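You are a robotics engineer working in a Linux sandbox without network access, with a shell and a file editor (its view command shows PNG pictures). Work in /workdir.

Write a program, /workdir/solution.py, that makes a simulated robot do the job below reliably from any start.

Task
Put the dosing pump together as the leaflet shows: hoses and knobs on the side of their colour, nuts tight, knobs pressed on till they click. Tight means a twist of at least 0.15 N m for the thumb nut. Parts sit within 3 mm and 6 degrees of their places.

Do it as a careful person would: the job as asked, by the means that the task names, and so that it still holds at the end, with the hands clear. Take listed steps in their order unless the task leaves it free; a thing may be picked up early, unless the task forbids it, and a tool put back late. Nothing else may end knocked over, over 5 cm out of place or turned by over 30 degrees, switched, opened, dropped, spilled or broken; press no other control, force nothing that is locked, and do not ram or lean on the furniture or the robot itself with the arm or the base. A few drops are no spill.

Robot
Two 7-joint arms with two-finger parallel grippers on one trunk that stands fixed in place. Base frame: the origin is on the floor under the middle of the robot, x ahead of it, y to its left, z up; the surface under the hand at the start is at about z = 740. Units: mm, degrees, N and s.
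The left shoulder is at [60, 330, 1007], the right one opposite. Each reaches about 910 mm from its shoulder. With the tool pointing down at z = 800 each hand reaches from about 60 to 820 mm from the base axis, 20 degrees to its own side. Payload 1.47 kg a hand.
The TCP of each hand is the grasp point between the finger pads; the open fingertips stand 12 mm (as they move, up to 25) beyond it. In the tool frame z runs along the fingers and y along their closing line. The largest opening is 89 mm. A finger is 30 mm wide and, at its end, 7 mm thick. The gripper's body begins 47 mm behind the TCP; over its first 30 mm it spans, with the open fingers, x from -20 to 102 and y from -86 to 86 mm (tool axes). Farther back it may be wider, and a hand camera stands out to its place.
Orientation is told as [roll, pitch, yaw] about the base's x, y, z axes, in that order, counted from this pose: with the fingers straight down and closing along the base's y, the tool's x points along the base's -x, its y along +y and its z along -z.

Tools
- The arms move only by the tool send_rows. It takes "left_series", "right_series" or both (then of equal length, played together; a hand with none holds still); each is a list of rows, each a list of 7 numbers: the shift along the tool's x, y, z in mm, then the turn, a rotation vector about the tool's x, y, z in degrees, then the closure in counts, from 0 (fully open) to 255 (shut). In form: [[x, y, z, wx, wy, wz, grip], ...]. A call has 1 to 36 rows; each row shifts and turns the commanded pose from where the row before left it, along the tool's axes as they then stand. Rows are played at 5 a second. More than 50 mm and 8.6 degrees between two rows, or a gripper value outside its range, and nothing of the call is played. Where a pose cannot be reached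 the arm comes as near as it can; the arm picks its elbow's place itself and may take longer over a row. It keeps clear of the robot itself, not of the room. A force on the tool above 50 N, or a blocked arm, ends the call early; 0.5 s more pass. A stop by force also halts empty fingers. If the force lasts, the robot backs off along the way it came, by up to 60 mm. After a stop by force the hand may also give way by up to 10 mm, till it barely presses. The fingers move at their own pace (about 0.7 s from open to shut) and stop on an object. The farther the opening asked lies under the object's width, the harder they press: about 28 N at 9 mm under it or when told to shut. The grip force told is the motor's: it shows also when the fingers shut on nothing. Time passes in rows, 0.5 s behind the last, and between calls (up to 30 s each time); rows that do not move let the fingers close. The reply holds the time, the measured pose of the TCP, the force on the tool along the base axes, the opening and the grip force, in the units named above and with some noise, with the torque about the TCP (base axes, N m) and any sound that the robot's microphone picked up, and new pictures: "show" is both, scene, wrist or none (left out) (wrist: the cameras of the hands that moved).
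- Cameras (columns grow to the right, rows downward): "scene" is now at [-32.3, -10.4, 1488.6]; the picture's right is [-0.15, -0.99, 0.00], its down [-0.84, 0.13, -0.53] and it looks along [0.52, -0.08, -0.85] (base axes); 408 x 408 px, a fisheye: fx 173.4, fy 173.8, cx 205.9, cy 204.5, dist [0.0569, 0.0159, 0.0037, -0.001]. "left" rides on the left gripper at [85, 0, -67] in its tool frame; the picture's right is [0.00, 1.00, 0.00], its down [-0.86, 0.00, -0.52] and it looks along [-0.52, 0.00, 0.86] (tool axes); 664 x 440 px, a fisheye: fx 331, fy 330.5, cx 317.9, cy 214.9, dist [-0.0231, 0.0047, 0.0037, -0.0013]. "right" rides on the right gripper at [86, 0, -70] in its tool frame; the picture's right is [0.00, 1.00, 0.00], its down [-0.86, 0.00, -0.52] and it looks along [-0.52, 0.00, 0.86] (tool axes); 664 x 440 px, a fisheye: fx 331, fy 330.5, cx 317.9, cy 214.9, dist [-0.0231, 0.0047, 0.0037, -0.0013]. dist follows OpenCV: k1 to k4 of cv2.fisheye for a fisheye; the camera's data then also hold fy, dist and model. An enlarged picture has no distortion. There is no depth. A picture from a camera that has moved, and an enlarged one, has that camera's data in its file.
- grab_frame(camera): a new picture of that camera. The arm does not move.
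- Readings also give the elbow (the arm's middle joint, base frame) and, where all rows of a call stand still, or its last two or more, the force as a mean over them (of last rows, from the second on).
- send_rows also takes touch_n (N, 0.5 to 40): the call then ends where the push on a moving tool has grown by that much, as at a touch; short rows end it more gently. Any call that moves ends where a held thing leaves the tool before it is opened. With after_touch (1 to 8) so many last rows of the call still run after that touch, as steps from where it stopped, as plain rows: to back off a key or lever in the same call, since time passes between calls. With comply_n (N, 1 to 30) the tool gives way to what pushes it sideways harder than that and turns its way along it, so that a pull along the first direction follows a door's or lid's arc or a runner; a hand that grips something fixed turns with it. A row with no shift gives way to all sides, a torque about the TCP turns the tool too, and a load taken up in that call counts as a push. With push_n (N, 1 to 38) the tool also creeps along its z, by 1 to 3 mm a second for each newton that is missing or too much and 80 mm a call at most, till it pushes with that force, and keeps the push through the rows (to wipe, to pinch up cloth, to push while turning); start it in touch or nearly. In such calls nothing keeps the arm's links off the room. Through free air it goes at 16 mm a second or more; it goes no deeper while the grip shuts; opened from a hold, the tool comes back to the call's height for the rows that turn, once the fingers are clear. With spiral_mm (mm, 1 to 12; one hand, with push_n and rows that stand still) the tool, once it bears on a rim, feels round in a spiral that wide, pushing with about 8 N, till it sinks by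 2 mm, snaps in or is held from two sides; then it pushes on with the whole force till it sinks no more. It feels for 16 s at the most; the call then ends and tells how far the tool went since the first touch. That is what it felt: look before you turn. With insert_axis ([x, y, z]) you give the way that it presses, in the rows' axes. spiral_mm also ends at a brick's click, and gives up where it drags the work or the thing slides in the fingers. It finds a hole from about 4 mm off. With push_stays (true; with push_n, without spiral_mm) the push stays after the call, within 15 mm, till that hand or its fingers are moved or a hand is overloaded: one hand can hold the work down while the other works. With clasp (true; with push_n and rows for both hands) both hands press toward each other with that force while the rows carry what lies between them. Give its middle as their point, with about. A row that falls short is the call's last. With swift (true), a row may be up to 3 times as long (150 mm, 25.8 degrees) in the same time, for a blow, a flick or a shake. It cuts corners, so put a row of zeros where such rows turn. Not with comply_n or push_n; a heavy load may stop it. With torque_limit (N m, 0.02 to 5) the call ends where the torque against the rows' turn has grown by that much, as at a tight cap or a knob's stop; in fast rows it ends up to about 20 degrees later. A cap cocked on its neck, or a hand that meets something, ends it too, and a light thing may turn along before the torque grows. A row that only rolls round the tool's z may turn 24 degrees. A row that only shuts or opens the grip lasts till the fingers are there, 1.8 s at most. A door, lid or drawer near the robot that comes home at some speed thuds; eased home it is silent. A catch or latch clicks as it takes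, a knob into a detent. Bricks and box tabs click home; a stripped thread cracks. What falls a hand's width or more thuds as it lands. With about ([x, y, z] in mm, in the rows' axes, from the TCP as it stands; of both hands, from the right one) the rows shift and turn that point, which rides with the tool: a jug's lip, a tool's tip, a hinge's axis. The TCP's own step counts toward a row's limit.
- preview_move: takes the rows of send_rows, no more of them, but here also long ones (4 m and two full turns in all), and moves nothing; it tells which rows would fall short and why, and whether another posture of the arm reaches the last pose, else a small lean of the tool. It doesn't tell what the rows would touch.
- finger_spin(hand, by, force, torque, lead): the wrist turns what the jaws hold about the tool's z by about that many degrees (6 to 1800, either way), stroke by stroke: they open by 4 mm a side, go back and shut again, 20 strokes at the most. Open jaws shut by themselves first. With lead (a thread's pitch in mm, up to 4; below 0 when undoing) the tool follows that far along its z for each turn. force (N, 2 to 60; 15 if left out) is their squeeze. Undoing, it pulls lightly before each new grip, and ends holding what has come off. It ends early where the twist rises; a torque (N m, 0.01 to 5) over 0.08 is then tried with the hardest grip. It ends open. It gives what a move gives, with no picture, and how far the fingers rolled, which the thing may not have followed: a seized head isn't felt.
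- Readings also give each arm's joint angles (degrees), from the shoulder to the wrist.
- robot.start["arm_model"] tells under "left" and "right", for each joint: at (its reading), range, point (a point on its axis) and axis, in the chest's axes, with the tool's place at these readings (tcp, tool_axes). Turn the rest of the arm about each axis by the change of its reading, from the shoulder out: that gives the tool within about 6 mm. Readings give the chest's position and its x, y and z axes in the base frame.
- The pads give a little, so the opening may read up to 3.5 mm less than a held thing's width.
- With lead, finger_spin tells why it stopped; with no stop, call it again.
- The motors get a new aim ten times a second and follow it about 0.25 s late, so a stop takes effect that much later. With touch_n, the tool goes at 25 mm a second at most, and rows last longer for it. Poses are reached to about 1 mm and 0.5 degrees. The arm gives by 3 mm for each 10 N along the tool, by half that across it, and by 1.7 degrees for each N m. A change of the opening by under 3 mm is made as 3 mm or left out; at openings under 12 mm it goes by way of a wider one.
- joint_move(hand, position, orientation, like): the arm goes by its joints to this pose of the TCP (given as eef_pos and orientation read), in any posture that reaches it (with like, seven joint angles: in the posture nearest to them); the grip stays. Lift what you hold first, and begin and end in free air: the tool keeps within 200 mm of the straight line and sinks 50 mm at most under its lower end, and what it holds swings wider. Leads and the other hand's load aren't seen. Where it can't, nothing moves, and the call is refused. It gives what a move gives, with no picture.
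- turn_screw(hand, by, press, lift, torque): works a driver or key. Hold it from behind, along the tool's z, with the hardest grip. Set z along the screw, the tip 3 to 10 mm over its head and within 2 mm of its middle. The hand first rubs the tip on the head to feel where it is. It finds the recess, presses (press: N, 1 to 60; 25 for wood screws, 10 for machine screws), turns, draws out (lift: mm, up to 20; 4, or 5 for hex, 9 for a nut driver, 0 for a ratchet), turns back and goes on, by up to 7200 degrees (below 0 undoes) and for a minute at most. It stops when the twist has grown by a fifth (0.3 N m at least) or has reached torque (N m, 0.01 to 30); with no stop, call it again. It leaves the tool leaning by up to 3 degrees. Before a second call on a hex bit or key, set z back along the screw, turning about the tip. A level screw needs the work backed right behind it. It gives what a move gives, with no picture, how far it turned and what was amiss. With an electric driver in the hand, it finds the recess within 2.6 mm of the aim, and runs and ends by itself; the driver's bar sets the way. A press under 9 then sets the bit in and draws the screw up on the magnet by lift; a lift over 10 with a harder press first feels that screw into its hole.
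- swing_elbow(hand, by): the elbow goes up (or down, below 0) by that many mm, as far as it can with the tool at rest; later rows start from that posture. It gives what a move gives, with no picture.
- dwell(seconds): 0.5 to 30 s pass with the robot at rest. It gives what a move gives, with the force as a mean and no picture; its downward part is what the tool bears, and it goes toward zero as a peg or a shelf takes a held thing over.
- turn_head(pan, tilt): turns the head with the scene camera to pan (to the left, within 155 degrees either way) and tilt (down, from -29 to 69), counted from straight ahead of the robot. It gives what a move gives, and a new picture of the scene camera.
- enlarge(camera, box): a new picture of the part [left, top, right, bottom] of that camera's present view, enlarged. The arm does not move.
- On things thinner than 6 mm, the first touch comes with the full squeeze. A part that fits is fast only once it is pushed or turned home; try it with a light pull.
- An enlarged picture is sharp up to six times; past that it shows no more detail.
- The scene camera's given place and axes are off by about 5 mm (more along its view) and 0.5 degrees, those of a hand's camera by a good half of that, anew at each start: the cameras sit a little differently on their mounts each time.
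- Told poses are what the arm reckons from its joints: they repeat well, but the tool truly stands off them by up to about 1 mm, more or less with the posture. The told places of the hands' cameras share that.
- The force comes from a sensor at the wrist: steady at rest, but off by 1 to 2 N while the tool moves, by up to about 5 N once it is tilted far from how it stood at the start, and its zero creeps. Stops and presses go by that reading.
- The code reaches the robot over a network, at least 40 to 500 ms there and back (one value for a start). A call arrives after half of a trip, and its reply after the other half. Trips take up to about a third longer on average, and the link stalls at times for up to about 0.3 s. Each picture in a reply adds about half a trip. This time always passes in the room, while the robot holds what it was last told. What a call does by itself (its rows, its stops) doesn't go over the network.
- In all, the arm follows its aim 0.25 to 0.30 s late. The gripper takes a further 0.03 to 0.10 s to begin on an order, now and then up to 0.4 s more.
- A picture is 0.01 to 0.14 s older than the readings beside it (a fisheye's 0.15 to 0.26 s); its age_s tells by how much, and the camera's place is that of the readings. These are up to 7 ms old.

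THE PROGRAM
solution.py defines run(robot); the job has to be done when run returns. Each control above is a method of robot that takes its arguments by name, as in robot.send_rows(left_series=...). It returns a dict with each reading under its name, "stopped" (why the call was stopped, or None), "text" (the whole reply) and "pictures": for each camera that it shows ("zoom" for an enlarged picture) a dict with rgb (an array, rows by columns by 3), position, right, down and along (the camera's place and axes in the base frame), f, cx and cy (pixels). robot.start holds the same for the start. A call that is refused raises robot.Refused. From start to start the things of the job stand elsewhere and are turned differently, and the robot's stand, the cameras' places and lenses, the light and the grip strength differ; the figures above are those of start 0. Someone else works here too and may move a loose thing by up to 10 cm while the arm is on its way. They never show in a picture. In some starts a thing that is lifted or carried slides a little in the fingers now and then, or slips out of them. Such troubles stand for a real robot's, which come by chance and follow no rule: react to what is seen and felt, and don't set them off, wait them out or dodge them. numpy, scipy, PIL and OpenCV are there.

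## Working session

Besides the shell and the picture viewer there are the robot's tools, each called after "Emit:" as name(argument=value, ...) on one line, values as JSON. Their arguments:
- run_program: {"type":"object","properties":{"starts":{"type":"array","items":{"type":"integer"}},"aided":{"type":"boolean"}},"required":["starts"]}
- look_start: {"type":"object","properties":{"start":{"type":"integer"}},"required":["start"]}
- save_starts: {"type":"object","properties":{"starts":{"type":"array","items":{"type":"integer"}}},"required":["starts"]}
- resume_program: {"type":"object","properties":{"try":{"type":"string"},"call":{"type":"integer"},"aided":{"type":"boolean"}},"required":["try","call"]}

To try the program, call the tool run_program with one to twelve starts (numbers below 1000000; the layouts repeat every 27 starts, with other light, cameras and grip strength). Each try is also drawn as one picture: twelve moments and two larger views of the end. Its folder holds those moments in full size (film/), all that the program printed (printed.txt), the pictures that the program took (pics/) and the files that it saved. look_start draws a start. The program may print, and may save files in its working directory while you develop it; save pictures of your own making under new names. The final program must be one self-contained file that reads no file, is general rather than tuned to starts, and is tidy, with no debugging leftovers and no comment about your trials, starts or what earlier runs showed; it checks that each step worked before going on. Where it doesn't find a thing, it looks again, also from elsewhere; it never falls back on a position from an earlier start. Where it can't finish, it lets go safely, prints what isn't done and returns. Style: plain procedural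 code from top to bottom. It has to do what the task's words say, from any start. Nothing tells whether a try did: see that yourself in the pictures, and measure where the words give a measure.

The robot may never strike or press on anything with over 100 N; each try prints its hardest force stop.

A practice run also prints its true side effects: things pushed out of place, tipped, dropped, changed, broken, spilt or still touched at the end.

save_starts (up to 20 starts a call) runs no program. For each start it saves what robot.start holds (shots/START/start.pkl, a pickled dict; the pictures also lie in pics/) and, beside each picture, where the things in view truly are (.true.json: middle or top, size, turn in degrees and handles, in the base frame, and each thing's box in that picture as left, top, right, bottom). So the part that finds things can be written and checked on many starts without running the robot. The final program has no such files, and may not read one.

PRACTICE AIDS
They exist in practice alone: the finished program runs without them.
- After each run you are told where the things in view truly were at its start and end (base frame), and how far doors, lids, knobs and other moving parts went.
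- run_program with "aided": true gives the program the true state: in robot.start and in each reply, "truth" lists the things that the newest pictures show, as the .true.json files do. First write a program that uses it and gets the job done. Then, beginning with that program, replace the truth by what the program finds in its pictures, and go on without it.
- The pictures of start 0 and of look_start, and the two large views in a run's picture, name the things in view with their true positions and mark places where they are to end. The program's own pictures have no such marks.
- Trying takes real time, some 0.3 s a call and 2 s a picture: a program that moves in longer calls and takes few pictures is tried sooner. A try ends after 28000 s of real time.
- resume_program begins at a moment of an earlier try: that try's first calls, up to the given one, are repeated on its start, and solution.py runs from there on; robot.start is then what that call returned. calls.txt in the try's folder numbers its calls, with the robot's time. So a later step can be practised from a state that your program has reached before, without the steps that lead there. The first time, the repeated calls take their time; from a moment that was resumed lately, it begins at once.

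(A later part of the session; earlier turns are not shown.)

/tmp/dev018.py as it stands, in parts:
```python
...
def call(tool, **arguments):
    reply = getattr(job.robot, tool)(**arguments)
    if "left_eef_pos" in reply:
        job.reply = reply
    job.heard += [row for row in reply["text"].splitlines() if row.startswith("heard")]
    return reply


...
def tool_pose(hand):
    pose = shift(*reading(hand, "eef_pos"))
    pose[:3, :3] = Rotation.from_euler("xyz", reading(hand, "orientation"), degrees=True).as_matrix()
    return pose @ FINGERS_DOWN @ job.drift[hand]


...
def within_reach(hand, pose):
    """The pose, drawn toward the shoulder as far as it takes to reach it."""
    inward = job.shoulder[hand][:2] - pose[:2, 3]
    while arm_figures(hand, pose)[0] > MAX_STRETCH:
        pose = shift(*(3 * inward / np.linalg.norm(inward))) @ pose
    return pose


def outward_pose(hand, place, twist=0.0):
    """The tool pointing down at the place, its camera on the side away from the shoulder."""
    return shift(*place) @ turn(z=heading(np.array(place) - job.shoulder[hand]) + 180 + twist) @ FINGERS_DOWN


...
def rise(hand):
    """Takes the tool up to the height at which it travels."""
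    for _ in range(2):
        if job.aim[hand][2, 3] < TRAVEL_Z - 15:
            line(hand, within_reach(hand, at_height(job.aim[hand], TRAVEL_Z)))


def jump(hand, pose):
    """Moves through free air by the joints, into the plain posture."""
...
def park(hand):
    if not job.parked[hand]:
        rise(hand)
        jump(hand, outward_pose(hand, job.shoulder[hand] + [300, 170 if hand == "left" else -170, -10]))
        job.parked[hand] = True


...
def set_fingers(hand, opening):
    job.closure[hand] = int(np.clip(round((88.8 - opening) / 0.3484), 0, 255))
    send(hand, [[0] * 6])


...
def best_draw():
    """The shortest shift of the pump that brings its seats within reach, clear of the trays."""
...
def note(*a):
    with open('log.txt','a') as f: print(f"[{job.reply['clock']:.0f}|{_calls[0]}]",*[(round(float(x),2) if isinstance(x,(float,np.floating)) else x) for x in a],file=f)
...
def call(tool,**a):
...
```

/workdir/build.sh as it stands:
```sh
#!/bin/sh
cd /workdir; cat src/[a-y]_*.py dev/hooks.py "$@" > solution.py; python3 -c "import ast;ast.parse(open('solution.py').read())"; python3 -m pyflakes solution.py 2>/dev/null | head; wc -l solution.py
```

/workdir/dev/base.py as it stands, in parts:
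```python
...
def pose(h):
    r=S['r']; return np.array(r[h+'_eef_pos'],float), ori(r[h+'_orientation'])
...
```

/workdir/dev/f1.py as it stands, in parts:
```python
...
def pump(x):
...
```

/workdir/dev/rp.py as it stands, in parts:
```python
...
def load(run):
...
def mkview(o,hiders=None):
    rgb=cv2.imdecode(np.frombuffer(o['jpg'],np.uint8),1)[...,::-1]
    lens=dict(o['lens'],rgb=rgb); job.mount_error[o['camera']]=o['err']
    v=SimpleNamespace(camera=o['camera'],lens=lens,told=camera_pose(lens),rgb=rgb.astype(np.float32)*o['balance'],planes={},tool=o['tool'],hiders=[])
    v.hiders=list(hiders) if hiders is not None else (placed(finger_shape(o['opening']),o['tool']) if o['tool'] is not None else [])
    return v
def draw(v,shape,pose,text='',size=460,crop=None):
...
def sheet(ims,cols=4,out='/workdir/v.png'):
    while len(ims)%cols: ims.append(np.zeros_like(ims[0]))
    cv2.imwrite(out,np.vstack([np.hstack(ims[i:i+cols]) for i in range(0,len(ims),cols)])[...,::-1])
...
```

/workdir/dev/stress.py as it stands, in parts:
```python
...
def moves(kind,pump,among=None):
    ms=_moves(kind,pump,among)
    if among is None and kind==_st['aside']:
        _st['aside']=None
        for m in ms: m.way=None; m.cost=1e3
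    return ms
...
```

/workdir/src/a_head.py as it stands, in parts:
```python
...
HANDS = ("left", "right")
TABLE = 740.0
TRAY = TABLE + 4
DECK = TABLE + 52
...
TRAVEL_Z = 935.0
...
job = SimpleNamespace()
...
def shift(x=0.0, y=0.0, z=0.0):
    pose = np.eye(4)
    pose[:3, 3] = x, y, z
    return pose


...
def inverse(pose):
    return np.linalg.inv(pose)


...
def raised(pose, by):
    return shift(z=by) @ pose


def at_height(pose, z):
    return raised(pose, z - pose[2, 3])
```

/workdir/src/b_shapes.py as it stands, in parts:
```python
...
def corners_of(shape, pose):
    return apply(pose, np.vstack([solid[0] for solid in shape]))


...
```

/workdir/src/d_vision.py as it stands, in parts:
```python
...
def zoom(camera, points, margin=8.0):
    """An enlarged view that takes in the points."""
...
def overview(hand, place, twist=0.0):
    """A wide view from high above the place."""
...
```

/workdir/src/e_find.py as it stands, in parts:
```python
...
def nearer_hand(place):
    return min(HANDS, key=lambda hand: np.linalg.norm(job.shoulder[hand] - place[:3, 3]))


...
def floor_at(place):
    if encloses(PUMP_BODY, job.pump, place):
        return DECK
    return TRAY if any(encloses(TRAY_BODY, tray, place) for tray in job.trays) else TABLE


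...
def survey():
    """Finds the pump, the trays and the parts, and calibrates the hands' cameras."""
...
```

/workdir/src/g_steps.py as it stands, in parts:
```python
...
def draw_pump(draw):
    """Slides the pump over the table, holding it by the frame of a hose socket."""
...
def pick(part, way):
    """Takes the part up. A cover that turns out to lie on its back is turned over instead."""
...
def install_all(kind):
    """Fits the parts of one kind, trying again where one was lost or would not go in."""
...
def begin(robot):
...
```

Emit:
run_program(starts=[187,127])

```text
start 187: the program ran to its end; ended at 1090 s after 500 calls; force stops 0; side effects: none; picture: runs/040_start187/film.png
truly, at the start (base frame, mm): dosing pump middle [669.0, 69.0, 792.0], turned 31.0 degrees; pump rotor middle [665.0, 270.0, 756.0], turned -90.0 degrees; pump roller middle [645.0, 335.0, 753.0], turned -90.0 degrees; pump roller middle [695.0, 335.0, 753.0], turned -90.0 degrees; yellow pump hose middle [782.0, 285.0, 755.0], turned -90.0 degrees; pump cover middle [785.0, 400.0, 765.0], turned -90.0 degrees; pump rotor middle [670.0, -155.0, 756.0], turned -93.0 degrees; pump roller middle [646.0, -219.0, 753.0], turned -93.0 degrees; pump roller middle [696.0, -222.0, 753.0], turned -93.0 degrees; blue pump hose middle [786.0, -177.0, 755.0], turned -93.0 degrees; pump cover middle [782.0, -292.0, 765.0], turned -93.0 degrees; thumb nut middle [650.0, 385.0, 750.0], turned -90.0 degrees; yellow speed knob middle [685.0, 435.0, 753.0], turned -90.0 degrees; thumb nut middle [648.0, -269.0, 750.0], turned -93.0 degrees; blue speed knob middle [680.0, -321.0, 753.0], turned -93.0 degrees; spray rose middle [690.0, -555.0, 754.0], turned -90.0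 degrees
truly, at the end (base frame, mm): dosing pump middle [582.0, 36.0, 792.0], turned 31.0 degrees; pump rotor middle [618.0, 92.0, 804.0], turned 32.0 degrees; pump roller middle [630.0, 99.0, 804.0], turned -59.0 degrees; pump roller middle [607.0, 84.0, 804.0], turned 121.0 degrees; yellow pump hose middle [523.0, 20.0, 803.0], turned 31.0 degrees; pump cover middle [616.0, 97.0, 813.0], turned 31.0 degrees; pump rotor middle [516.0, 30.0, 804.0], turned -149.0 degrees; pump roller middle [528.0, 37.0, 804.0], turned -81.0 degrees; pump roller middle [504.0, 23.0, 804.0], turned -62.0 degrees; blue pump hose middle [625.0, 82.0, 803.0], turned 31.0 degrees; pump cover middle [513.0, 35.0, 813.0], turned 31.0 degrees; thumb nut middle [618.0, 92.0, 840.0], turned -133.0 degrees; yellow speed knob middle [592.0, -31.0, 801.0], turned -118.0 degrees; thumb nut middle [516.0, 30.0, 840.0], turned -60.0 degrees; blue speed knob middle [638.0, -3.0, 801.0], turned -93.0 degrees; spray rose middle [690.0, -555.0, 754.0], turned -90.0 degrees
A rotor could not be taken where it was last seen.
A hose slipped out of the fingers.
The pump is put together.

start 127: the program ran to its end; ended at 620 s after 379 calls; force stops 0; side effects: none; picture: runs/040_start127/film.png
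truly, at the start (base frame, mm): dosing pump middle [591.0, -146.0, 792.0], turned 164.0 degrees; pump rotor middle [568.0, 81.0, 756.0], turned -93.0 degrees; pump roller middle [552.0, 147.0, 753.0], turned -93.0 degrees; pump roller middle [602.0, 145.0, 753.0], turned -93.0 degrees; yellow pump hose middle [686.0, 90.0, 755.0], turned -93.0 degrees; pump cover middle [695.0, 205.0, 765.0], turned -93.0 degrees; pump rotor middle [578.0, -359.0, 756.0], turned -99.0 degrees; pump roller middle [549.0, -420.0, 753.0], turned -99.0 degrees; pump roller middle [598.0, -428.0, 753.0], turned -99.0 degrees; blue pump hose middle [692.0, -392.0, 755.0], turned -99.0 degrees; pump cover middle [677.0, -506.0, 765.0], turned -99.0 degrees; thumb nut middle [559.0, 197.0, 750.0], turned -93.0 degrees; yellow speed knob middle [597.0, 245.0, 753.0], turned -93.0 degrees; thumb nut middle [546.0, -470.0, 750.0], turned -99.0 degrees; blue speed knob middle [573.0, -525.0, 753.0], turned -99.0 degrees; brown detergent tray middle [637.0, 153.0, 746.0], turned -93.0 degrees
truly, at the end (base frame, mm): dosing pump middle [591.0, -146.0, 792.0], turned 164.0 degrees; pump rotor middle [526.0, -158.0, 804.0], turned 164.0 degrees; pump roller middle [624.0, -163.0, 799.0], turned -16.0 degrees; pump roller middle [512.0, -155.0, 804.0], turned -86.0 degrees; yellow pump hose middle [686.0, 90.0, 755.0], turned -93.0 degrees; pump cover middle [695.0, 205.0, 765.0], turned -93.0 degrees; pump rotor middle [641.0, -191.0, 804.0], turned 167.0 degrees; pump roller middle [539.0, -162.0, 804.0], turned -94.0 degrees; pump roller middle [654.0, -194.0, 804.0], turned -80.0 degrees; blue pump hose middle [692.0, -392.0, 755.0], turned -99.0 degrees; pump cover middle [677.0, -506.0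, 765.0], turned -99.0 degrees; thumb nut middle [559.0, 197.0, 750.0], turned -93.0 degrees; yellow speed knob middle [597.0, 245.0, 753.0], turned -93.0 degrees; thumb nut middle [546.0, -470.0, 750.0], turned -99.0 degrees; blue speed knob middle [573.0, -525.0, 753.0], turned -99.0 degrees; brown rinse aid tray middle [631.0, -443.0, 746.0], turned -99.0 degrees
A roller slipped out of the fingers.
A roller could not be taken where it was last seen.
A roller could not be taken where it was last seen.
A roller could not be taken where it was last seen.
Stopped: no hand can bring a roller to its seat. Not fitted: roller, hose, hose, cover, cover, nut, nut, knob, knob
```

```bash
cd /workdir; cp old5/final_037.py solution.py; for d in runs/040*; do echo $d; sed -n '/install cover/,/install nut/p' $d/log.txt | cut -c1-170; done
```

```text
runs/040_start127
runs/040_start187
[473|293] == install cover blue left [779. 400. 744.] 0 [   7.    6. -100.] 34 4.58
[479|297] loose cover 5 [-0.64  1.42  0.  ] [ 0.   0.  -0.1] 0.92
[483|300] loose cover 1.5 [-0.11  0.38  0.  ] [0.  0.  0.1] 0.95
[488|302] grip 19.6 27.8 [ 0.3 -0.1  0.3] [ 0.3 -0.6 -0.3]
[488|303] held cover [ 0.  -0.7 -0.2] [-0.2  0.4] 0.89
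[497|308] held cover [-0.1  0.1 -0.2] [ 0.9 -4.7] 0.69
[497|309] pump [0.11 0.22 0.01] [-0.02 -0.    0.01] 0.83
[500|311] lined [-0.19  0.13 29.17]
[504|312] down [ 0.03 -0.01  8.98] [0.2 0.6 0.3]
[521|313]    > send_rows ['the left tool went since the first touch: [-3.7, 1.3, -1.3]']
[521|313] spiral [-1.85  1.49  7.18] [2.2 1.7 7.6]
[530|314]    > send_rows ['the left tool went since the first touch: [0.2, -0.1, -0.2]', 'stopped in row 5 (left hand): it sank and bears again, or is held from two sides
[530|314] spiral [-2.59  1.94  6.9 ] [-1.8  0.9  1.9]
[536|319] held cover [0.  0.  0.7] [0.7 8.3] 0.73
[536|320] pump [-2.9   1.94  0.06] [-0.03  0.04  0.85] 0.83
[540|322] lined [ 0.69  0.39 27.96]
[544|323] down [ 0.52 -0.22 -0.33] [ 0.   0.  -0.2]
[550|329] pump [0.18 0.18 0.33] [ 0.04 -0.07  0.07] 0.8
[550|330] seated cover 0 [ 0.8 -0.2 -0.5] -0.0 0.84
[550|330] == install cover yellow right [ 777. -292.  744.] 0 [   7.    6. -100.] 34 2.99
[562|335] loose cover 5 [1.03 0.46 0.  ] [ 0.   0.  -3.3] 0.89
[565|338] loose cover 1.5 [0.01 0.2  0.  ] [0. 0. 0.] 0.94
[570|340] grip 19.6 27.8 [0.  0.1 0.1] [-0.1 -0.6 -0.9]
[570|341] held cover [-0.   0.1 -0.5] [-0.4  0.3] 0.81
[578|346] held cover [ 0.1 -0.  -0. ] [ 0.3 -0.3] 0.69
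[578|347] pump [-0.7  -0.18 -0.65] [-0.23 -0.08  0.16] 0.83
[582|349] lined [-0.01 -0.31 28.75]
[586|350] down [ 0.65 -0.    0.15] [0.  0.3 0.4]
[592|356] pump [-0.03 -0.4   0.32] [-0.23 -0.04  0.01] 0.77
[592|357] seated cover 0 [ 0.4  0.1 -0.7] 0.0 0.84
[592|357] == install nut yellow right [ 649. -269.  744.] 340 [  -0.   -0. -160.] 38 0.02
```

```bash
cd /workdir; grep -n -B8 -A12 "slipped" runs/040_start127/log.txt | cut -c1-190; grep -B6 -A3 "slipped" runs/040_start187/log.txt | cut -c1-190; grep "found roller\|LOST" runs/040_start127/log.txt | tail -9; cat > dev/ud3.py <<'E'
exec(open('/workdir/dev/rp.py').read())
V,F=load('/workdir/runs/040_start127')
ids=sorted({f['id'] for f in F if f['kind']=='roller' and f['share']<0.5})
print(ids)
lost=[i for i in V if any(p is None for k,c,p in V[i]['loose']) and V[i]['fitted']]
print(lost[:10])
sheet([draw(mkview(V[i]),None,None,f'#{i}',500) for i in lost[:2]+ids[:4]],3)
E
python dev/ud3.py
```

```text
61-[260|145] pump [-0.02  0.27 -0.05] [ 0.08  0.12 -0.03] 0.72
62-[260|146] seated roller 0 [-0.1 -0.5 -0.2] 0.0 1.0
63-[260|146] == install roller yellow right [551. 145. 744.] 80 [  0.   0. 180.] 29 2.23
64-[266|150] loose roller 5 [ 2.7 -1.6  0. ] [ 0.  0. -0.] 1.0
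65-[271|153] loose roller 1.5 [-0.22  0.08  0.  ] [ 0.  0. -0.] 1.0
66-[276|155] grip 14.7 27.8 [-0.3  0.1  0.1] [-0.1 -0.1 -0.3]
67-[276|156] held roller [-0.1 -0.7 -0.3] [-0.1 -0. ] 1.0
68-[283|159]    > joint_move ['heard: thud', 'stopped (right hand): the held thing left the tool; the commanded pose is now the measured one']
69:[283|159] LOST roller [ 620. -168.  936.] slipped out of the fingers
70-[363|212] found roller None [ 479. -183.  792.] 0 [0.72, 0.67, 0.66]
71-[363|212] == install roller yellow right [ 479. -183.  792.] 20 [  0.   0. 180.] 29 2.09
72-[368|215] loose roller 5 [-1.12  0.92  0.86] [ 0.3 -1.3  0. ] 0.21
73-[368|215] LOST roller [ 479. -183.  792.] could not be taken where it was last seen
74-[435|264] found roller None [ 620. -165.  792.] 0 [0.59, 0.75, 0.66, 0.65, 0.64, 0.64, 0.63, 0.61]
75-[435|264] == install roller yellow right [ 620. -165.  792.] 340 [  0.   0. 180.] 29 2.23
76-[439|267] loose roller 5 [2.05 2.09 1.7 ] [ 0.2 -4.1 -0. ] 0.3
77-[439|267] LOST roller [ 620. -165.  792.] could not be taken where it was last seen
78-[519|320] found roller None [ 688. -186.  792.] 0 [0.63, 0.6, 0.67, 0.67]
79-[519|320] == install roller yellow right [ 688. -186.  792.] 200 [0. 0. 0.] 29 2.24
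80-[525|323] loose roller 5 [-4.66  2.38  0.09] [-1.  1.  0.] 0.21
81-[525|323] LOST roller [ 688. -186.  792.] could not be taken where it was last seen
[369|226] == install hose blue right [ 760. -178.  744.] 0 [  6.   6. -90.] 79 8.12
[374|230] loose hose 5 [-1.36 -0.91  0.  ] [ 0.   0.  -3.3] 0.97
[378|233] loose hose 1.5 [-0.32  0.02  0.  ] [ 0.  0. -0.] 0.97
[384|235] grip 64.0 27.9 [ 0.3 -0.4 -0.2] [ 0.7 -0.3 -0.5]
[384|236] held hose [ 0.1 -0.  -0.6] [ 0. -0.] 0.94
[388|238]    > send_rows ['stopped in row 5 (right hand): the held thing left the tool; the commanded pose is now the measured one']
[388|238] LOST hose [ 755. -176.  930.] slipped out of the fingers
[391|241] found hose blue [ 655. -161.  744.] -84 [1.02]
[391|241] == install hose blue right [ 655. -161.  744.] 0 [-13.   0. 180.] 26 3.06
[397|244] loose hose 5 [-1.22 -1.65  0.  ] [0.  0.  1.7] 0.98
[82|43] found roller None [ 597. -428.  744.] 0 [1.0]
[283|159] LOST roller [ 620. -168.  936.] slipped out of the fingers
[363|212] found roller None [ 479. -183.  792.] 0 [0.72, 0.67, 0.66]
[368|215] LOST roller [ 479. -183.  792.] could not be taken where it was last seen
[435|264] found roller None [ 620. -165.  792.] 0 [0.59, 0.75, 0.66, 0.65, 0.64, 0.64, 0.63, 0.61]
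[439|267] LOST roller [ 620. -165.  792.] could not be taken where it was last seen
[519|320] found roller None [ 688. -186.  792.] 0 [0.63, 0.6, 0.67, 0.67]
[525|323] LOST roller [ 688. -186.  792.] could not be taken where it was last seen
[569|351] found roller None [ 809. -189.  740.] 0 [0.76]
[215, 267, 323, 366]
[162, 165, 168, 171, 175, 179, 183, 187, 190, 193]
```

View /workdir/v.png

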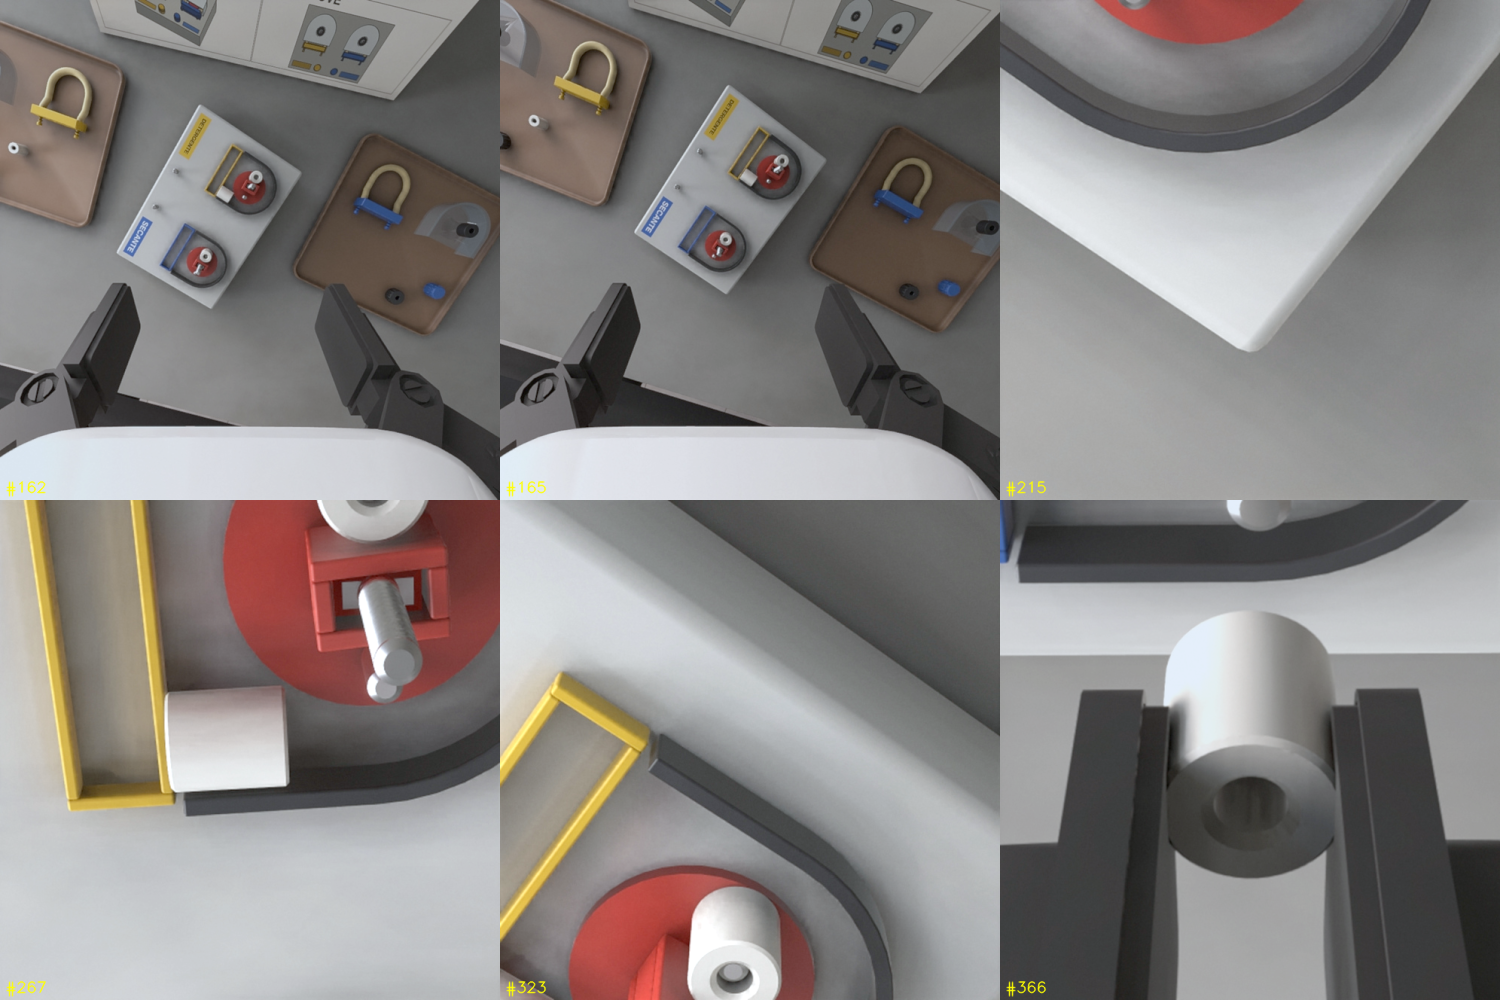

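```bash
cd /workdir; cp -r src old5/src_040; cat > dev/drops2.py <<'E'

_st={}
def forced_drop(mv):
    part,hand=mv.part,mv.way.hand; rng=_st['rng']
    pick(part,mv.way)
    tool=raised(job.pump@mv.seat,50)@inverse(job.held.pose)
    f=rng.uniform(-0.6,1.0)
    if f<0: a,b,f,step=job.aim[hand],within_reach(hand,at_height(job.aim[hand],TRAVEL_Z)),-f/0.6,30
    else:
        rise(hand); a=job.aim[hand]; b=within_reach(hand,shift(*(tool-a)[:2,3])@a); step=35
    way=(inverse(a)@b)[:3,3]; n=int(np.ceil(np.linalg.norm(way)/step)); k=min(int(f*n),n-1)
    op=int((88.8-job.held.width-7)/0.3484)
    rows=[[*map(float,way/n),0.,0.,0.,op if i>=k else 255] for i in range(n)]
    call('send_rows',**{f'{hand}_series':rows}); job.aim[hand]=tool_pose(hand); job.held=None
    call('dwell',seconds=4.0)
    at=a[:3,3]+(b-a)[:3,3]*k/n
    others=[p.pose[:2,3] for p in job.loose if p is not part and p.kind==part.kind]+_st['seen']
    job.loose=[p for p in job.loose if p is not part]
    for pan,tilt in ((0,55),):
        for place in (shift(*at),job.pump):
            v=overview(nearer_hand(place),place)
            tr=[t for t in _last['truth'] or [] if part.kind in t['name'] and all(np.linalg.norm(o-t['centre'][:2])>12 for o in others)]
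            if tr: break
    if not tr:
        note('OUTCOME',part.kind,at.round(),'not seen'); return
    t=tr[0]; _st['seen'].append(np.array(t['centre'][:2])); p=shift(*t['centre']); p=at_height(p,floor_at(p))
    hand=nearer_hand(p); ids=[]
    if t['tilt']>5 and abs(t['centre'][2]-770)<80:
        ids.append(overview(hand,p).id)
        for tw in (0,100):
            jump(hand,outward_pose(hand,[*p[:2,3],TRAVEL_Z],tw)); set_fingers(hand,35)
            ids.append(zoom(hand,corners_of(part.shape,p),13).id)
    note('OUTCOME',part.kind,at.round(),t['centre'],t['yaw'],t['tilt'],{DECK:'deck',TRAY:'tray',TABLE:'table'}[p[2,3]],ids)
def run(robot):
    begin(robot); survey()
    _st['rng']=np.random.default_rng(int(job.pump[0,3]*1000)); _st['seen']=[]
    for _ in range(3):
        draw=best_draw()
        if draw[:3,3].any(): draw_pump(draw)
    install_all('rotor')
    for kind in ('roller','nut','knob'):
        for _ in range(8):
            if not any(p.kind==kind for p in job.loose): break
            mv=min(moves(kind,job.pump),key=lambda m:m.cost)
            try:
                if mv.way: forced_drop(mv)
                else: job.loose=[p for p in job.loose if p is not mv.part]
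            except Lost as lost:
                part=[p for p in job.loose if p.pose is None][0]; job.loose=[p for p in job.loose if p is not part]; note('SKIPPED',kind)
                _st['seen']+=[np.array(t['centre'][:2]) for t in (overview(nearer_hand(lost.args[0]),lost.args[0]) and _last['truth']) if kind in t['name']]
    for hand in HANDS: park(hand)
E
./build.sh dev/drops2.py
```

```text
1504 solution.py
```

Emit:
run_program(starts=[1,4,5,6,9,11,14,16], aided=true)

```text
start 1: the program ran to its end; ended at 413 s after 253 calls; force stops 0; side effects: none; picture: runs/041_start1/film.png
truly, at the start (base frame, mm): dosing pump middle [578.0, -50.0, 792.0], turned -14.0 degrees; pump rotor middle [565.0, 170.0, 756.0], turned -90.0 degrees; pump roller middle [545.0, 235.0, 753.0], turned -90.0 degrees; pump roller middle [595.0, 235.0, 753.0], turned -90.0 degrees; yellow pump hose middle [682.0, 185.0, 755.0], turned -90.0 degrees; pump cover middle [685.0, 300.0, 765.0], turned -90.0 degrees; pump rotor middle [571.0, -265.0, 756.0], turned -88.0 degrees; pump roller middle [553.0, -331.0, 753.0], turned -88.0 degrees; pump roller middle [603.0, -329.0, 753.0], turned -88.0 degrees; blue pump hose middle [689.0, -277.0, 755.0], turned -88.0 degrees; pump cover middle [695.0, -391.0, 765.0], turned -88.0 degrees; thumb nut middle [550.0, 285.0, 750.0], turned -90.0 degrees; yellow speed knob middle [585.0, 335.0, 753.0], turned -90.0 degrees; thumb nut middle [560.0, -381.0, 750.0], turned -88.0 degrees; blue speed knob middle [596.0, -430.0, 753.0], turned -88.0 degrees; spray rose middle [590.0, -655.0, 754.0], turned -90.0 degrees
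truly, at the end (base frame, mm): dosing pump middle [578.0, -50.0, 792.0], turned -14.0 degrees; pump rotor middle [527.0, -7.0, 804.0], turned -14.0 degrees; pump roller middle [545.0, 236.0, 753.0], turned -80.0 degrees; pump roller middle [594.0, 236.0, 753.0], turned -62.0 degrees; yellow pump hose middle [682.0, 185.0, 755.0], turned -90.0 degrees; pump cover middle [685.0, 300.0, 765.0], turned -90.0 degrees; pump rotor middle [644.0, -36.0, 804.0], turned 166.0 degrees; pump roller middle [551.0, -324.0, 753.0], turned -84.0 degrees; pump roller middle [589.0, -278.0, 753.0], turned 2.0 degrees; blue pump hose middle [689.0, -277.0, 755.0], turned -88.0 degrees; pump cover middle [695.0, -391.0, 765.0], turned -88.0 degrees; thumb nut middle [550.0, 282.0, 750.0], turned -89.0 degrees; yellow speed knob middle [580.0, 76.0, 751.0], turned 38.0 degrees; thumb nut middle [494.0, -53.0, 803.0], turned -28.0 degrees; blue speed knob middle [596.0, -430.0, 753.0], turned -86.0 degrees; spray rose middle [590.0, -655.0, 754.0], turned -90.0 degrees

start 4: the program ran to its end; ended at 401 s after 270 calls; force stops 0; side effects: none; picture: runs/041_start4/film.png
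truly, at the start (base frame, mm): dosing pump middle [540.0, -33.0, 792.0], turned 86.0 degrees; pump rotor middle [515.0, 170.0, 756.0], turned -90.0 degrees; pump roller middle [495.0, 235.0, 753.0], turned -90.0 degrees; pump roller middle [545.0, 235.0, 753.0], turned -90.0 degrees; yellow pump hose middle [632.0, 185.0, 755.0], turned -90.0 degrees; pump cover middle [635.0, 300.0, 765.0], turned -90.0 degrees; pump rotor middle [515.0, -250.0, 756.0], turned -90.0 degrees; pump roller middle [495.0, -315.0, 753.0], turned -90.0 degrees; pump roller middle [545.0, -315.0, 753.0], turned -90.0 degrees; blue pump hose middle [632.0, -265.0, 755.0], turned -90.0 degrees; pump cover middle [635.0, -380.0, 765.0], turned -90.0 degrees; thumb nut middle [500.0, 285.0, 750.0], turned -90.0 degrees; yellow speed knob middle [535.0, 335.0, 753.0], turned -90.0 degrees; thumb nut middle [500.0, -365.0, 750.0], turned -90.0 degrees; blue speed knob middle [535.0, -415.0, 753.0], turned -90.0 degrees; brown detergent tray middle [580.0, 245.0, 746.0], turned -90.0 degrees
truly, at the end (base frame, mm): dosing pump middle [540.0, -33.0, 792.0], turned 86.0 degrees; pump rotor middle [506.0, -91.0, 804.0], turned -94.0 degrees; pump roller middle [495.0, 212.0, 753.0], turned -58.0 degrees; pump roller middle [507.0, 4.0, 807.0], turned -19.0 degrees; yellow pump hose middle [632.0, 185.0, 755.0], turned -90.0 degrees; pump cover middle [635.0, 300.0, 765.0], turned -90.0 degrees; pump rotor middle [515.0, 30.0, 804.0], turned -94.0 degrees; pump roller middle [490.0, -320.0, 753.0], turned -87.0 degrees; pump roller middle [370.0, 73.0, 747.0], turned -8.0 degrees; blue pump hose middle [633.0, -265.0, 755.0], turned -90.0 degrees; pump cover middle [635.0, -380.0, 765.0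], turned -90.0 degrees; thumb nut middle [507.0, -45.0, 804.0], turned -90.0 degrees; yellow speed knob middle [535.0, 334.0, 753.0], turned -90.0 degrees; thumb nut middle [575.0, -230.0, 756.0], turned -14.0 degrees; blue speed knob middle [520.0, -210.0, 755.0], turned -72.0 degrees; spray rose middle [540.0, -655.0, 754.0], turned -90.0 degrees

start 5: the program ran to its end; ended at 450 s after 247 calls; force stops 0; side effects: none; picture: runs/041_start5/film.png
truly, at the start (base frame, mm): dosing pump middle [544.0, -37.0, 792.0], turned -6.0 degrees; pump rotor middle [513.0, 230.0, 756.0], turned -92.0 degrees; pump roller middle [495.0, 295.0, 753.0], turned -92.0 degrees; pump roller middle [545.0, 294.0, 753.0], turned -92.0 degrees; yellow pump hose middle [630.0, 241.0, 755.0], turned -92.0 degrees; pump cover middle [637.0, 356.0, 765.0], turned -92.0 degrees; pump rotor middle [515.0, -200.0, 756.0], turned -90.0 degrees; pump roller middle [495.0, -265.0, 753.0], turned -90.0 degrees; pump roller middle [545.0, -265.0, 753.0], turned -90.0 degrees; blue pump hose middle [632.0, -215.0, 755.0], turned -90.0 degrees; pump cover middle [635.0, -330.0, 765.0], turned -90.0 degrees; thumb nut middle [501.0, 345.0, 750.0], turned -92.0 degrees; yellow speed knob middle [538.0, 394.0, 753.0], turned -92.0 degrees; thumb nut middle [500.0, -315.0, 750.0], turned -90.0 degrees; blue speed knob middle [535.0, -365.0, 753.0], turned -90.0 degrees; brown rinse aid tray middle [580.0, -275.0, 746.0], turned -90.0 degrees
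truly, at the end (base frame, mm): dosing pump middle [544.0, -37.0, 792.0], turned -6.0 degrees; pump rotor middle [488.0, -1.0, 804.0], turned -6.0 degrees; pump roller middle [497.0, 297.0, 753.0], turned -95.0 degrees; pump roller middle [538.0, 238.0, 753.0], turned -97.0 degrees; yellow pump hose middle [630.0, 241.0, 755.0], turned -92.0 degrees; pump cover middle [637.0, 356.0, 765.0], turned -92.0 degrees; pump rotor middle [607.0, -13.0, 804.0], turned -6.0 degrees; pump roller middle [495.0, -244.0, 751.0], turned -158.0 degrees; pump roller middle [572.0, -187.0, 753.0], turned -90.0 degrees; blue pump hose middle [632.0, -215.0, 755.0], turned -90.0 degrees; pump cover middle [635.0, -330.0, 765.0], turned -90.0 degrees; thumb nut middle [591.0, 38.0, 798.0], turned -94.0 degrees; yellow speed knob middle [538.0, 389.0, 753.0], turned -94.0 degrees; thumb nut middle [500.0, -315.0, 750.0], turned -90.0 degrees; blue speed knob middle [552.0, -218.0, 753.0], turned -90.0 degrees; spray rose middle [540.0, -605.0, 754.0], turned -90.0 degrees
A rotor could not be taken where it was last seen.

start 6: the program ran to its end; ended at 458 s after 243 calls; force stops 0; side effects: none; picture: runs/041_start6/film.png
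truly, at the start (base frame, mm): dosing pump middle [574.0, -87.0, 792.0], turned -89.0 degrees; pump rotor middle [517.0, 128.0, 756.0], turned -89.0 degrees; pump roller middle [496.0, 192.0, 753.0], turned -89.0 degrees; pump roller middle [546.0, 193.0, 753.0], turned -89.0 degrees; yellow pump hose middle [634.0, 144.0, 755.0], turned -89.0 degrees; pump cover middle [635.0, 259.0, 765.0], turned -89.0 degrees; pump rotor middle [515.0, -300.0, 756.0], turned -90.0 degrees; pump roller middle [495.0, -365.0, 753.0], turned -90.0 degrees; pump roller middle [545.0, -365.0, 753.0], turned -90.0 degrees; blue pump hose middle [632.0, -315.0, 755.0], turned -90.0 degrees; pump cover middle [635.0, -430.0, 765.0], turned -90.0 degrees; thumb nut middle [501.0, 242.0, 750.0], turned -89.0 degrees; yellow speed knob middle [535.0, 293.0, 753.0], turned -89.0 degrees; thumb nut middle [500.0, -415.0, 750.0], turned -90.0 degrees; blue speed knob middle [535.0, -465.0, 753.0], turned -90.0 degrees; brown detergent tray middle [581.0, 203.0, 746.0], turned -89.0 degrees
truly, at the end (base frame, mm): dosing pump middle [574.0, -87.0, 792.0], turned -89.0 degrees; pump rotor middle [603.0, -26.0, 804.0], turned -89.0 degrees; pump roller middle [580.0, -23.0, 801.0], turned -135.0 degrees; pump roller middle [557.0, 127.0, 753.0], turned -64.0 degrees; yellow pump hose middle [634.0, 144.0, 755.0], turned -89.0 degrees; pump cover middle [635.0, 259.0, 765.0], turned -89.0 degrees; pump rotor middle [605.0, -147.0, 804.0], turned 91.0 degrees; pump roller middle [526.0, -416.0, 751.0], turned 10.0 degrees; pump roller middle [546.0, -365.0, 753.0], turned -91.0 degrees; blue pump hose middle [632.0, -315.0, 755.0], turned -90.0 degrees; pump cover middle [635.0, -430.0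, 765.0], turned -90.0 degrees; thumb nut middle [502.0, 243.0, 750.0], turned -103.0 degrees; yellow speed knob middle [517.0, 44.0, 749.0], turned -87.0 degrees; thumb nut middle [501.0, -415.0, 750.0], turned -99.0 degrees; blue speed knob middle [535.0, -464.0, 753.0], turned -90.0 degrees; brown rinse aid tray middle [580.0, -375.0, 746.0], turned -90.0 degrees

start 9: the program ran to its end; ended at 476 s after 268 calls; force stops 0; side effects: none; picture: runs/041_start9/film.png
truly, at the start (base frame, mm): dosing pump middle [612.0, -92.0, 792.0], turned -41.0 degrees; pump rotor middle [615.0, 120.0, 756.0], turned -90.0 degrees; pump roller middle [595.0, 185.0, 753.0], turned -90.0 degrees; pump roller middle [645.0, 185.0, 753.0], turned -90.0 degrees; yellow pump hose middle [732.0, 135.0, 755.0], turned -90.0 degrees; pump cover middle [735.0, 250.0, 765.0], turned -90.0 degrees; pump rotor middle [615.0, -300.0, 756.0], turned -90.0 degrees; pump roller middle [595.0, -365.0, 753.0], turned -90.0 degrees; pump roller middle [645.0, -365.0, 753.0], turned -90.0 degrees; blue pump hose middle [732.0, -315.0, 755.0], turned -90.0 degrees; pump cover middle [735.0, -430.0, 765.0], turned -90.0 degrees; thumb nut middle [600.0, 235.0, 750.0], turned -90.0 degrees; yellow speed knob middle [635.0, 285.0, 753.0], turned -90.0 degrees; thumb nut middle [600.0, -415.0, 750.0], turned -90.0 degrees; blue speed knob middle [635.0, -465.0, 753.0], turned -90.0 degrees; brown rinse aid tray middle [680.0, -375.0, 746.0], turned -90.0 degrees
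truly, at the end (base frame, mm): dosing pump middle [610.0, -90.0, 792.0], turned -40.0 degrees; pump rotor middle [583.0, -29.0, 804.0], turned -36.0 degrees; pump roller middle [613.0, 99.0, 751.0], turned 141.0 degrees; pump roller middle [645.0, 179.0, 753.0], turned -50.0 degrees; yellow pump hose middle [732.0, 135.0, 755.0], turned -90.0 degrees; pump cover middle [735.0, 250.0, 765.0], turned -90.0 degrees; pump rotor middle [675.0, -106.0, 804.0], turned -40.0 degrees; pump roller middle [587.0, -546.0, 747.0], turned 160.0 degrees; pump roller middle [646.0, -363.0, 753.0], turned -90.0 degrees; blue pump hose middle [732.0, -315.0, 755.0], turned -90.0 degrees; pump cover middle [735.0, -430.0, 765.0], turned -90.0 degrees; thumb nut middle [594.0, 157.0, 750.0], turned -90.0 degrees; yellow speed knob middle [526.0, -72.0, 803.0], turned -42.0 degrees; thumb nut middle [617.0, -421.0, 750.0], turned 91.0 degrees; blue speed knob middle [597.0, -210.0, 749.0], turned -94.0 degrees; spray rose middle [640.0, -705.0, 754.0], turned -90.0 degrees

start 11: the program ran to its end; ended at 395 s after 243 calls; force stops 0; side effects: none; picture: runs/041_start11/film.png
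truly, at the start (base frame, mm): dosing pump middle [499.0, -37.0, 792.0], turned -164.0 degrees; pump rotor middle [529.0, 159.0, 756.0], turned -80.0 degrees; pump roller middle [497.0, 219.0, 753.0], turned -80.0 degrees; pump roller middle [547.0, 228.0, 753.0], turned -80.0 degrees; yellow pump hose middle [642.0, 194.0, 755.0], turned -80.0 degrees; pump cover middle [624.0, 308.0, 765.0], turned -80.0 degrees; pump rotor middle [527.0, -244.0, 756.0], turned -99.0 degrees; pump roller middle [497.0, -305.0, 753.0], turned -99.0 degrees; pump roller middle [547.0, -313.0, 753.0], turned -99.0 degrees; blue pump hose middle [641.0, -277.0, 755.0], turned -99.0 degrees; pump cover middle [625.0, -391.0, 765.0], turned -99.0 degrees; thumb nut middle [493.0, 269.0, 750.0], turned -80.0 degrees; yellow speed knob middle [519.0, 325.0, 753.0], turned -80.0 degrees; thumb nut middle [494.0, -355.0, 750.0], turned -99.0 degrees; blue speed knob middle [521.0, -410.0, 753.0], turned -99.0 degrees; brown detergent tray middle [579.0, 244.0, 746.0], turned -80.0 degrees
truly, at the end (base frame, mm): dosing pump middle [499.0, -37.0, 792.0], turned -164.0 degrees; pump rotor middle [565.0, -49.0, 804.0], turned -164.0 degrees; pump roller middle [473.0, 70.0, 747.0], turned -154.0 degrees; pump roller middle [566.0, 42.0, 801.0], turned -114.0 degrees; yellow pump hose middle [642.0, 194.0, 755.0], turned -80.0 degrees; pump cover middle [624.0, 308.0, 765.0], turned -80.0 degrees; pump rotor middle [450.0, -83.0, 804.0], turned -164.0 degrees; pump roller middle [485.0, -233.0, 753.0], turned -117.0 degrees; pump roller middle [569.0, -120.0, 749.0], turned -91.0 degrees; blue pump hose middle [641.0, -277.0, 755.0], turned -99.0 degrees; pump cover middle [625.0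, -391.0, 765.0], turned -99.0 degrees; thumb nut middle [495.0, 260.0, 750.0], turned -72.0 degrees; yellow speed knob middle [519.0, 324.0, 753.0], turned -73.0 degrees; thumb nut middle [496.0, -355.0, 750.0], turned -106.0 degrees; blue speed knob middle [507.0, -11.0, 803.0], turned -177.0 degrees; spray rose middle [540.0, -655.0, 754.0], turned -90.0 degrees

start 14: the program ran to its end; ended at 413 s after 232 calls; force stops 0; side effects: none; picture: runs/041_start14/film.png
truly, at the start (base frame, mm): dosing pump middle [511.0, -89.0, 792.0], turned -19.0 degrees; pump rotor middle [515.0, 120.0, 756.0], turned -90.0 degrees; pump roller middle [495.0, 185.0, 753.0], turned -90.0 degrees; pump roller middle [545.0, 185.0, 753.0], turned -90.0 degrees; yellow pump hose middle [632.0, 135.0, 755.0], turned -90.0 degrees; pump cover middle [635.0, 250.0, 765.0], turned -90.0 degrees; pump rotor middle [527.0, -296.0, 756.0], turned -100.0 degrees; pump roller middle [496.0, -356.0, 753.0], turned -100.0 degrees; pump roller middle [546.0, -365.0, 753.0], turned -100.0 degrees; blue pump hose middle [640.0, -331.0, 755.0], turned -100.0 degrees; pump cover middle [623.0, -445.0, 765.0], turned -100.0 degrees; thumb nut middle [500.0, 235.0, 750.0], turned -90.0 degrees; yellow speed knob middle [535.0, 285.0, 753.0], turned -90.0 degrees; thumb nut middle [493.0, -407.0, 750.0], turned -100.0 degrees; blue speed knob middle [519.0, -462.0, 753.0], turned -100.0 degrees; brown detergent tray middle [580.0, 195.0, 746.0], turned -90.0 degrees
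truly, at the end (base frame, mm): dosing pump middle [511.0, -89.0, 792.0], turned -19.0 degrees; pump rotor middle [464.0, -41.0, 804.0], turned -19.0 degrees; pump roller middle [490.0, 130.0, 753.0], turned -63.0 degrees; pump roller middle [586.0, 249.0, 753.0], turned -87.0 degrees; yellow pump hose middle [632.0, 135.0, 755.0], turned -90.0 degrees; pump cover middle [635.0, 250.0, 765.0], turned -90.0 degrees; pump rotor middle [577.0, -80.0, 804.0], turned 161.0 degrees; pump roller middle [513.0, -304.0, 753.0], turned -122.0 degrees; pump roller middle [566.0, -220.0, 749.0], turned -123.0 degrees; blue pump hose middle [640.0, -331.0, 755.0], turned -100.0 degrees; pump cover middle [623.0, -445.0, 765.0], turned -100.0 degrees; thumb nut middle [556.0, -5.0, 746.0], turned -112.0 degrees; yellow speed knob middle [533.0, 286.0, 753.0], turned -90.0 degrees; thumb nut middle [493.0, -407.0, 750.0], turned -112.0 degrees; blue speed knob middle [488.0, -212.0, 749.0], turned -26.0 degrees; brown rinse aid tray middle [578.0, -381.0, 746.0], turned -100.0 degrees
A roller could not be taken where it was last seen.

start 16: the program ran to its end; ended at 383 s after 263 calls; force stops 0; side effects: none; picture: runs/041_start16/film.png
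truly, at the start (base frame, mm): dosing pump middle [541.0, -14.0, 792.0], turned 161.0 degrees; pump rotor middle [525.0, 221.0, 756.0], turned -85.0 degrees; pump roller middle [500.0, 284.0, 753.0], turned -85.0 degrees; pump roller middle [550.0, 288.0, 753.0], turned -85.0 degrees; yellow pump hose middle [641.0, 245.0, 755.0], turned -85.0 degrees; pump cover middle [634.0, 360.0, 765.0], turned -85.0 degrees; pump rotor middle [533.0, -212.0, 756.0], turned -99.0 degrees; pump roller middle [503.0, -273.0, 753.0], turned -99.0 degrees; pump roller middle [552.0, -281.0, 753.0], turned -99.0 degrees; blue pump hose middle [646.0, -245.0, 755.0], turned -99.0 degrees; pump cover middle [631.0, -359.0, 765.0], turned -99.0 degrees; thumb nut middle [501.0, 334.0, 750.0], turned -85.0 degrees; yellow speed knob middle [532.0, 387.0, 753.0], turned -85.0 degrees; thumb nut middle [500.0, -323.0, 750.0], turned -99.0 degrees; blue speed knob middle [527.0, -378.0, 753.0], turned -99.0 degrees; brown rinse aid tray middle [585.0, -296.0, 746.0], turned -99.0 degrees
truly, at the end (base frame, mm): dosing pump middle [541.0, -14.0, 792.0], turned 161.0 degrees; pump rotor middle [475.0, -23.0, 804.0], turned -18.0 degrees; pump roller middle [572.0, 113.0, 747.0], turned 123.0 degrees; pump roller middle [551.0, 289.0, 753.0], turned -78.0 degrees; yellow pump hose middle [641.0, 245.0, 755.0], turned -85.0 degrees; pump cover middle [634.0, 360.0, 765.0], turned -85.0 degrees; pump rotor middle [589.0, -61.0, 804.0], turned 161.0 degrees; pump roller middle [512.0, -235.0, 753.0], turned -118.0 degrees; pump roller middle [552.0, -282.0, 753.0], turned -126.0 degrees; blue pump hose middle [646.0, -245.0, 755.0], turned -99.0 degrees; pump cover middle [631.0, -359.0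, 765.0], turned -99.0 degrees; thumb nut middle [511.0, 277.0, 750.0], turned -80.0 degrees; yellow speed knob middle [605.0, 66.0, 749.0], turned 145.0 degrees; thumb nut middle [497.0, -277.0, 757.0], turned 50.0 degrees; blue speed knob middle [527.0, -378.0, 753.0], turned -105.0 degrees; spray rose middle [540.0, -605.0, 754.0], turned -90.0 degrees
A rotor could not be taken where it was last seen.
```

```bash
cd /workdir; cp old5/final_037.py solution.py; grep -H "OUTCOME" runs/041*/log.txt | sed 's/runs\/041_start//; s/\/log.txt:\[[0-9|]*\] OUTCOME//' | sort -k2,2 -s | cut -c1-130
```

```text
1 knob [563. 132. 935.] [580.0, 76.0, 751.0] 38.0 90 table [230, 233, 236]
1 knob [ 596. -430.  855.] [596.0, -430.0, 753.0] -86.0 0 tray []
11 knob [519. 325. 908.] [519.0, 324.0, 753.0] -73.0 0 tray []
11 knob [471. -84. 935.] [507.0, -11.0, 803.0] -177.0 90 deck [236, 239, 242]
14 knob [536. 285. 828.] [533.0, 286.0, 753.0] -90.0 0 tray []
14 knob [ 517. -224.  935.] [488.0, -212.0, 749.0] -26.0 180 table [225, 228, 231]
16 knob [572. 130. 935.] [605.0, 66.0, 749.0] 145.0 180 table [240, 243, 246]
16 knob [ 526. -378.  802.] [527.0, -378.0, 753.0] -105.0 0 tray []
4 knob [ 564. -246.  935.] [520.0, -210.0, 755.0] -72.0 90 tray [247, 250, 253]
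4 knob [536. 335. 908.] [535.0, 334.0, 753.0] -90.0 0 tray []
5 knob [ 550. -233.  935.] [552.0, -218.0, 753.0] -90.0 0 tray []
5 knob [539. 393. 935.] [538.0, 389.0, 753.0] -94.0 0 tray []
6 knob [520.  67. 935.] [517.0, 44.0, 749.0] -87.0 0 table []
6 knob [ 535. -465.  802.] [535.0, -464.0, 753.0] -90.0 0 tray []
9 knob [ 600. -224.  935.] [597.0, -210.0, 749.0] -94.0 0 table []
9 knob [570. -19. 935.] [526.0, -72.0, 803.0] -42.0 90 deck [261, 264, 267]
1 nut [551. 285. 801.] [550.0, 282.0, 750.0] -89.0 0 tray []
1 nut [ 536. -109.  935.] [494.0, -53.0, 803.0] -28.0 26 deck [204, 207, 210]
11 nut [494. 270. 827.] [495.0, 260.0, 750.0] -72.0 0 tray []
11 nut [ 494. -356.  828.] [496.0, -355.0, 750.0] -106.0 0 tray []
14 nut [555.  14. 935.] [556.0, -5.0, 746.0] -112.0 0 table []
14 nut [ 494. -406.  881.] [493.0, -407.0, 750.0] -112.0 0 tray []
16 nut [ 533. -225.  935.] [497.0, -277.0, 757.0] 50.0 90 tray [198, 201, 204]
16 nut [509. 299. 935.] [511.0, 277.0, 750.0] -80.0 0 tray []
4 nut [506. -22. 935.] [507.0, -45.0, 804.0] -90.0 30 deck [197, 200, 203]
4 nut [ 500. -331.  935.] [575.0, -230.0, 756.0] -13.0 90 tray [222, 225, 228]
5 nut [588.  50. 935.] [591.0, 38.0, 798.0] -94.0 0 table []
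5 nut [ 500. -315.  935.] [500.0, -315.0, 750.0] -90.0 0 tray []
6 nut [501. 241. 881.] [502.0, 243.0, 750.0] -103.0 0 tray []
6 nut [ 500. -415.  801.] [501.0, -415.0, 750.0] -99.0 0 tray []
9 nut [ 601. -416.  935.] [617.0, -421.0, 750.0] 91.0 180 tray [200, 203, 206]
9 nut [595. 170. 935.] [594.0, 157.0, 750.0] -90.0 0 tray []
1 roller [553. 232. 807.] [545.0, 236.0, 753.0] -80.0 0 tray []
1 roller [603. 232. 884.] [594.0, 236.0, 753.0] -62.0 0 tray []
1 roller [ 562. -331.  935.] [551.0, -324.0, 753.0] -84.0 0 tray []
1 roller [ 593. -234.  935.] [589.0, -278.0, 753.0] 2.0 180 tray [162, 165, 168]
11 roller [ 575. -145.  935.] [569.0, -120.0, 749.0] -91.0 0 table []
11 roller [ 496. -240.  935.] [485.0, -233.0, 753.0] -117.0 0 tray []
11 roller [546.  87. 935.] [473.0, 70.0, 747.0] -154.0 90 table [147, 150, 153]
11 roller [575.  58. 935.] [566.0, 42.0, 801.0] -114.0 0 deck []
14 roller [501. 149. 935.] [490.0, 130.0, 753.0] -63.0 0 tray []
14 roller [ 516. -326.  935.] [513.0, -304.0, 753.0] -122.0 0 tray []
14 roller [ 574. -241.  935.] [566.0, -220.0, 749.0] -123.0 0 table []
16 roller [505. 178. 935.] [573.0, 112.0, 747.0] 123.0 90 table [125, 128, 131]
16 roller [559. 286. 833.] [551.0, 289.0, 753.0] -78.0 0 tray []
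16 roller [ 560. -281.  935.] [552.0, -282.0, 753.0] -126.0 0 tray []
16 roller [ 525. -244.  935.] [529.0, -216.0, 753.0] -128.0 0 tray []
4 roller [ 503. -315.  808.] [494.0, -315.0, 753.0] -90.0 0 tray []
4 roller [519.  18. 935.] [370.0, 73.0, 747.0] -8.0 90 table [130, 133, 136]
4 roller [524.  25. 935.] [507.0, 4.0, 807.0] -19.0 65 deck [155, 158, 161]
4 roller [503. 232. 935.] [495.0, 212.0, 753.0] -58.0 0 tray []
5 roller [504. 294. 833.] [497.0, 297.0, 753.0] -95.0 0 tray []
5 roller [549. 259. 935.] [538.0, 238.0, 753.0] -97.0 0 tray []
5 roller [ 573. -203.  935.] [572.0, -187.0, 753.0] -90.0 0 tray []
5 roller [ 504. -265.  935.] [495.0, -244.0, 751.0] -158.0 90 tray [173, 176, 179]
6 roller [561. 155. 935.] [557.0, 127.0, 753.0] -64.0 0 tray []
6 roller [591. -20. 935.] [580.0, -23.0, 801.0] -135.0 108 deck [132, 135, 138]
6 roller [ 503. -365.  910.] [526.0, -414.0, 751.0] 5.0 90 tray [156, 159, 162]
6 roller [ 554. -365.  859.] [546.0, -365.0, 753.0] -91.0 0 tray []
9 roller [601.  86. 935.] [613.0, 99.0, 751.0] 141.0 90 tray [117, 120, 123]
9 roller [652. 183. 935.] [645.0, 179.0, 753.0] -50.0 0 tray []
9 roller [ 604. -365.  935.] [587.0, -546.0, 747.0] 160.0 90 table [159, 162, 165]
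9 roller [ 654. -365.  935.] [646.0, -363.0, 753.0] -90.0 0 tray []
```

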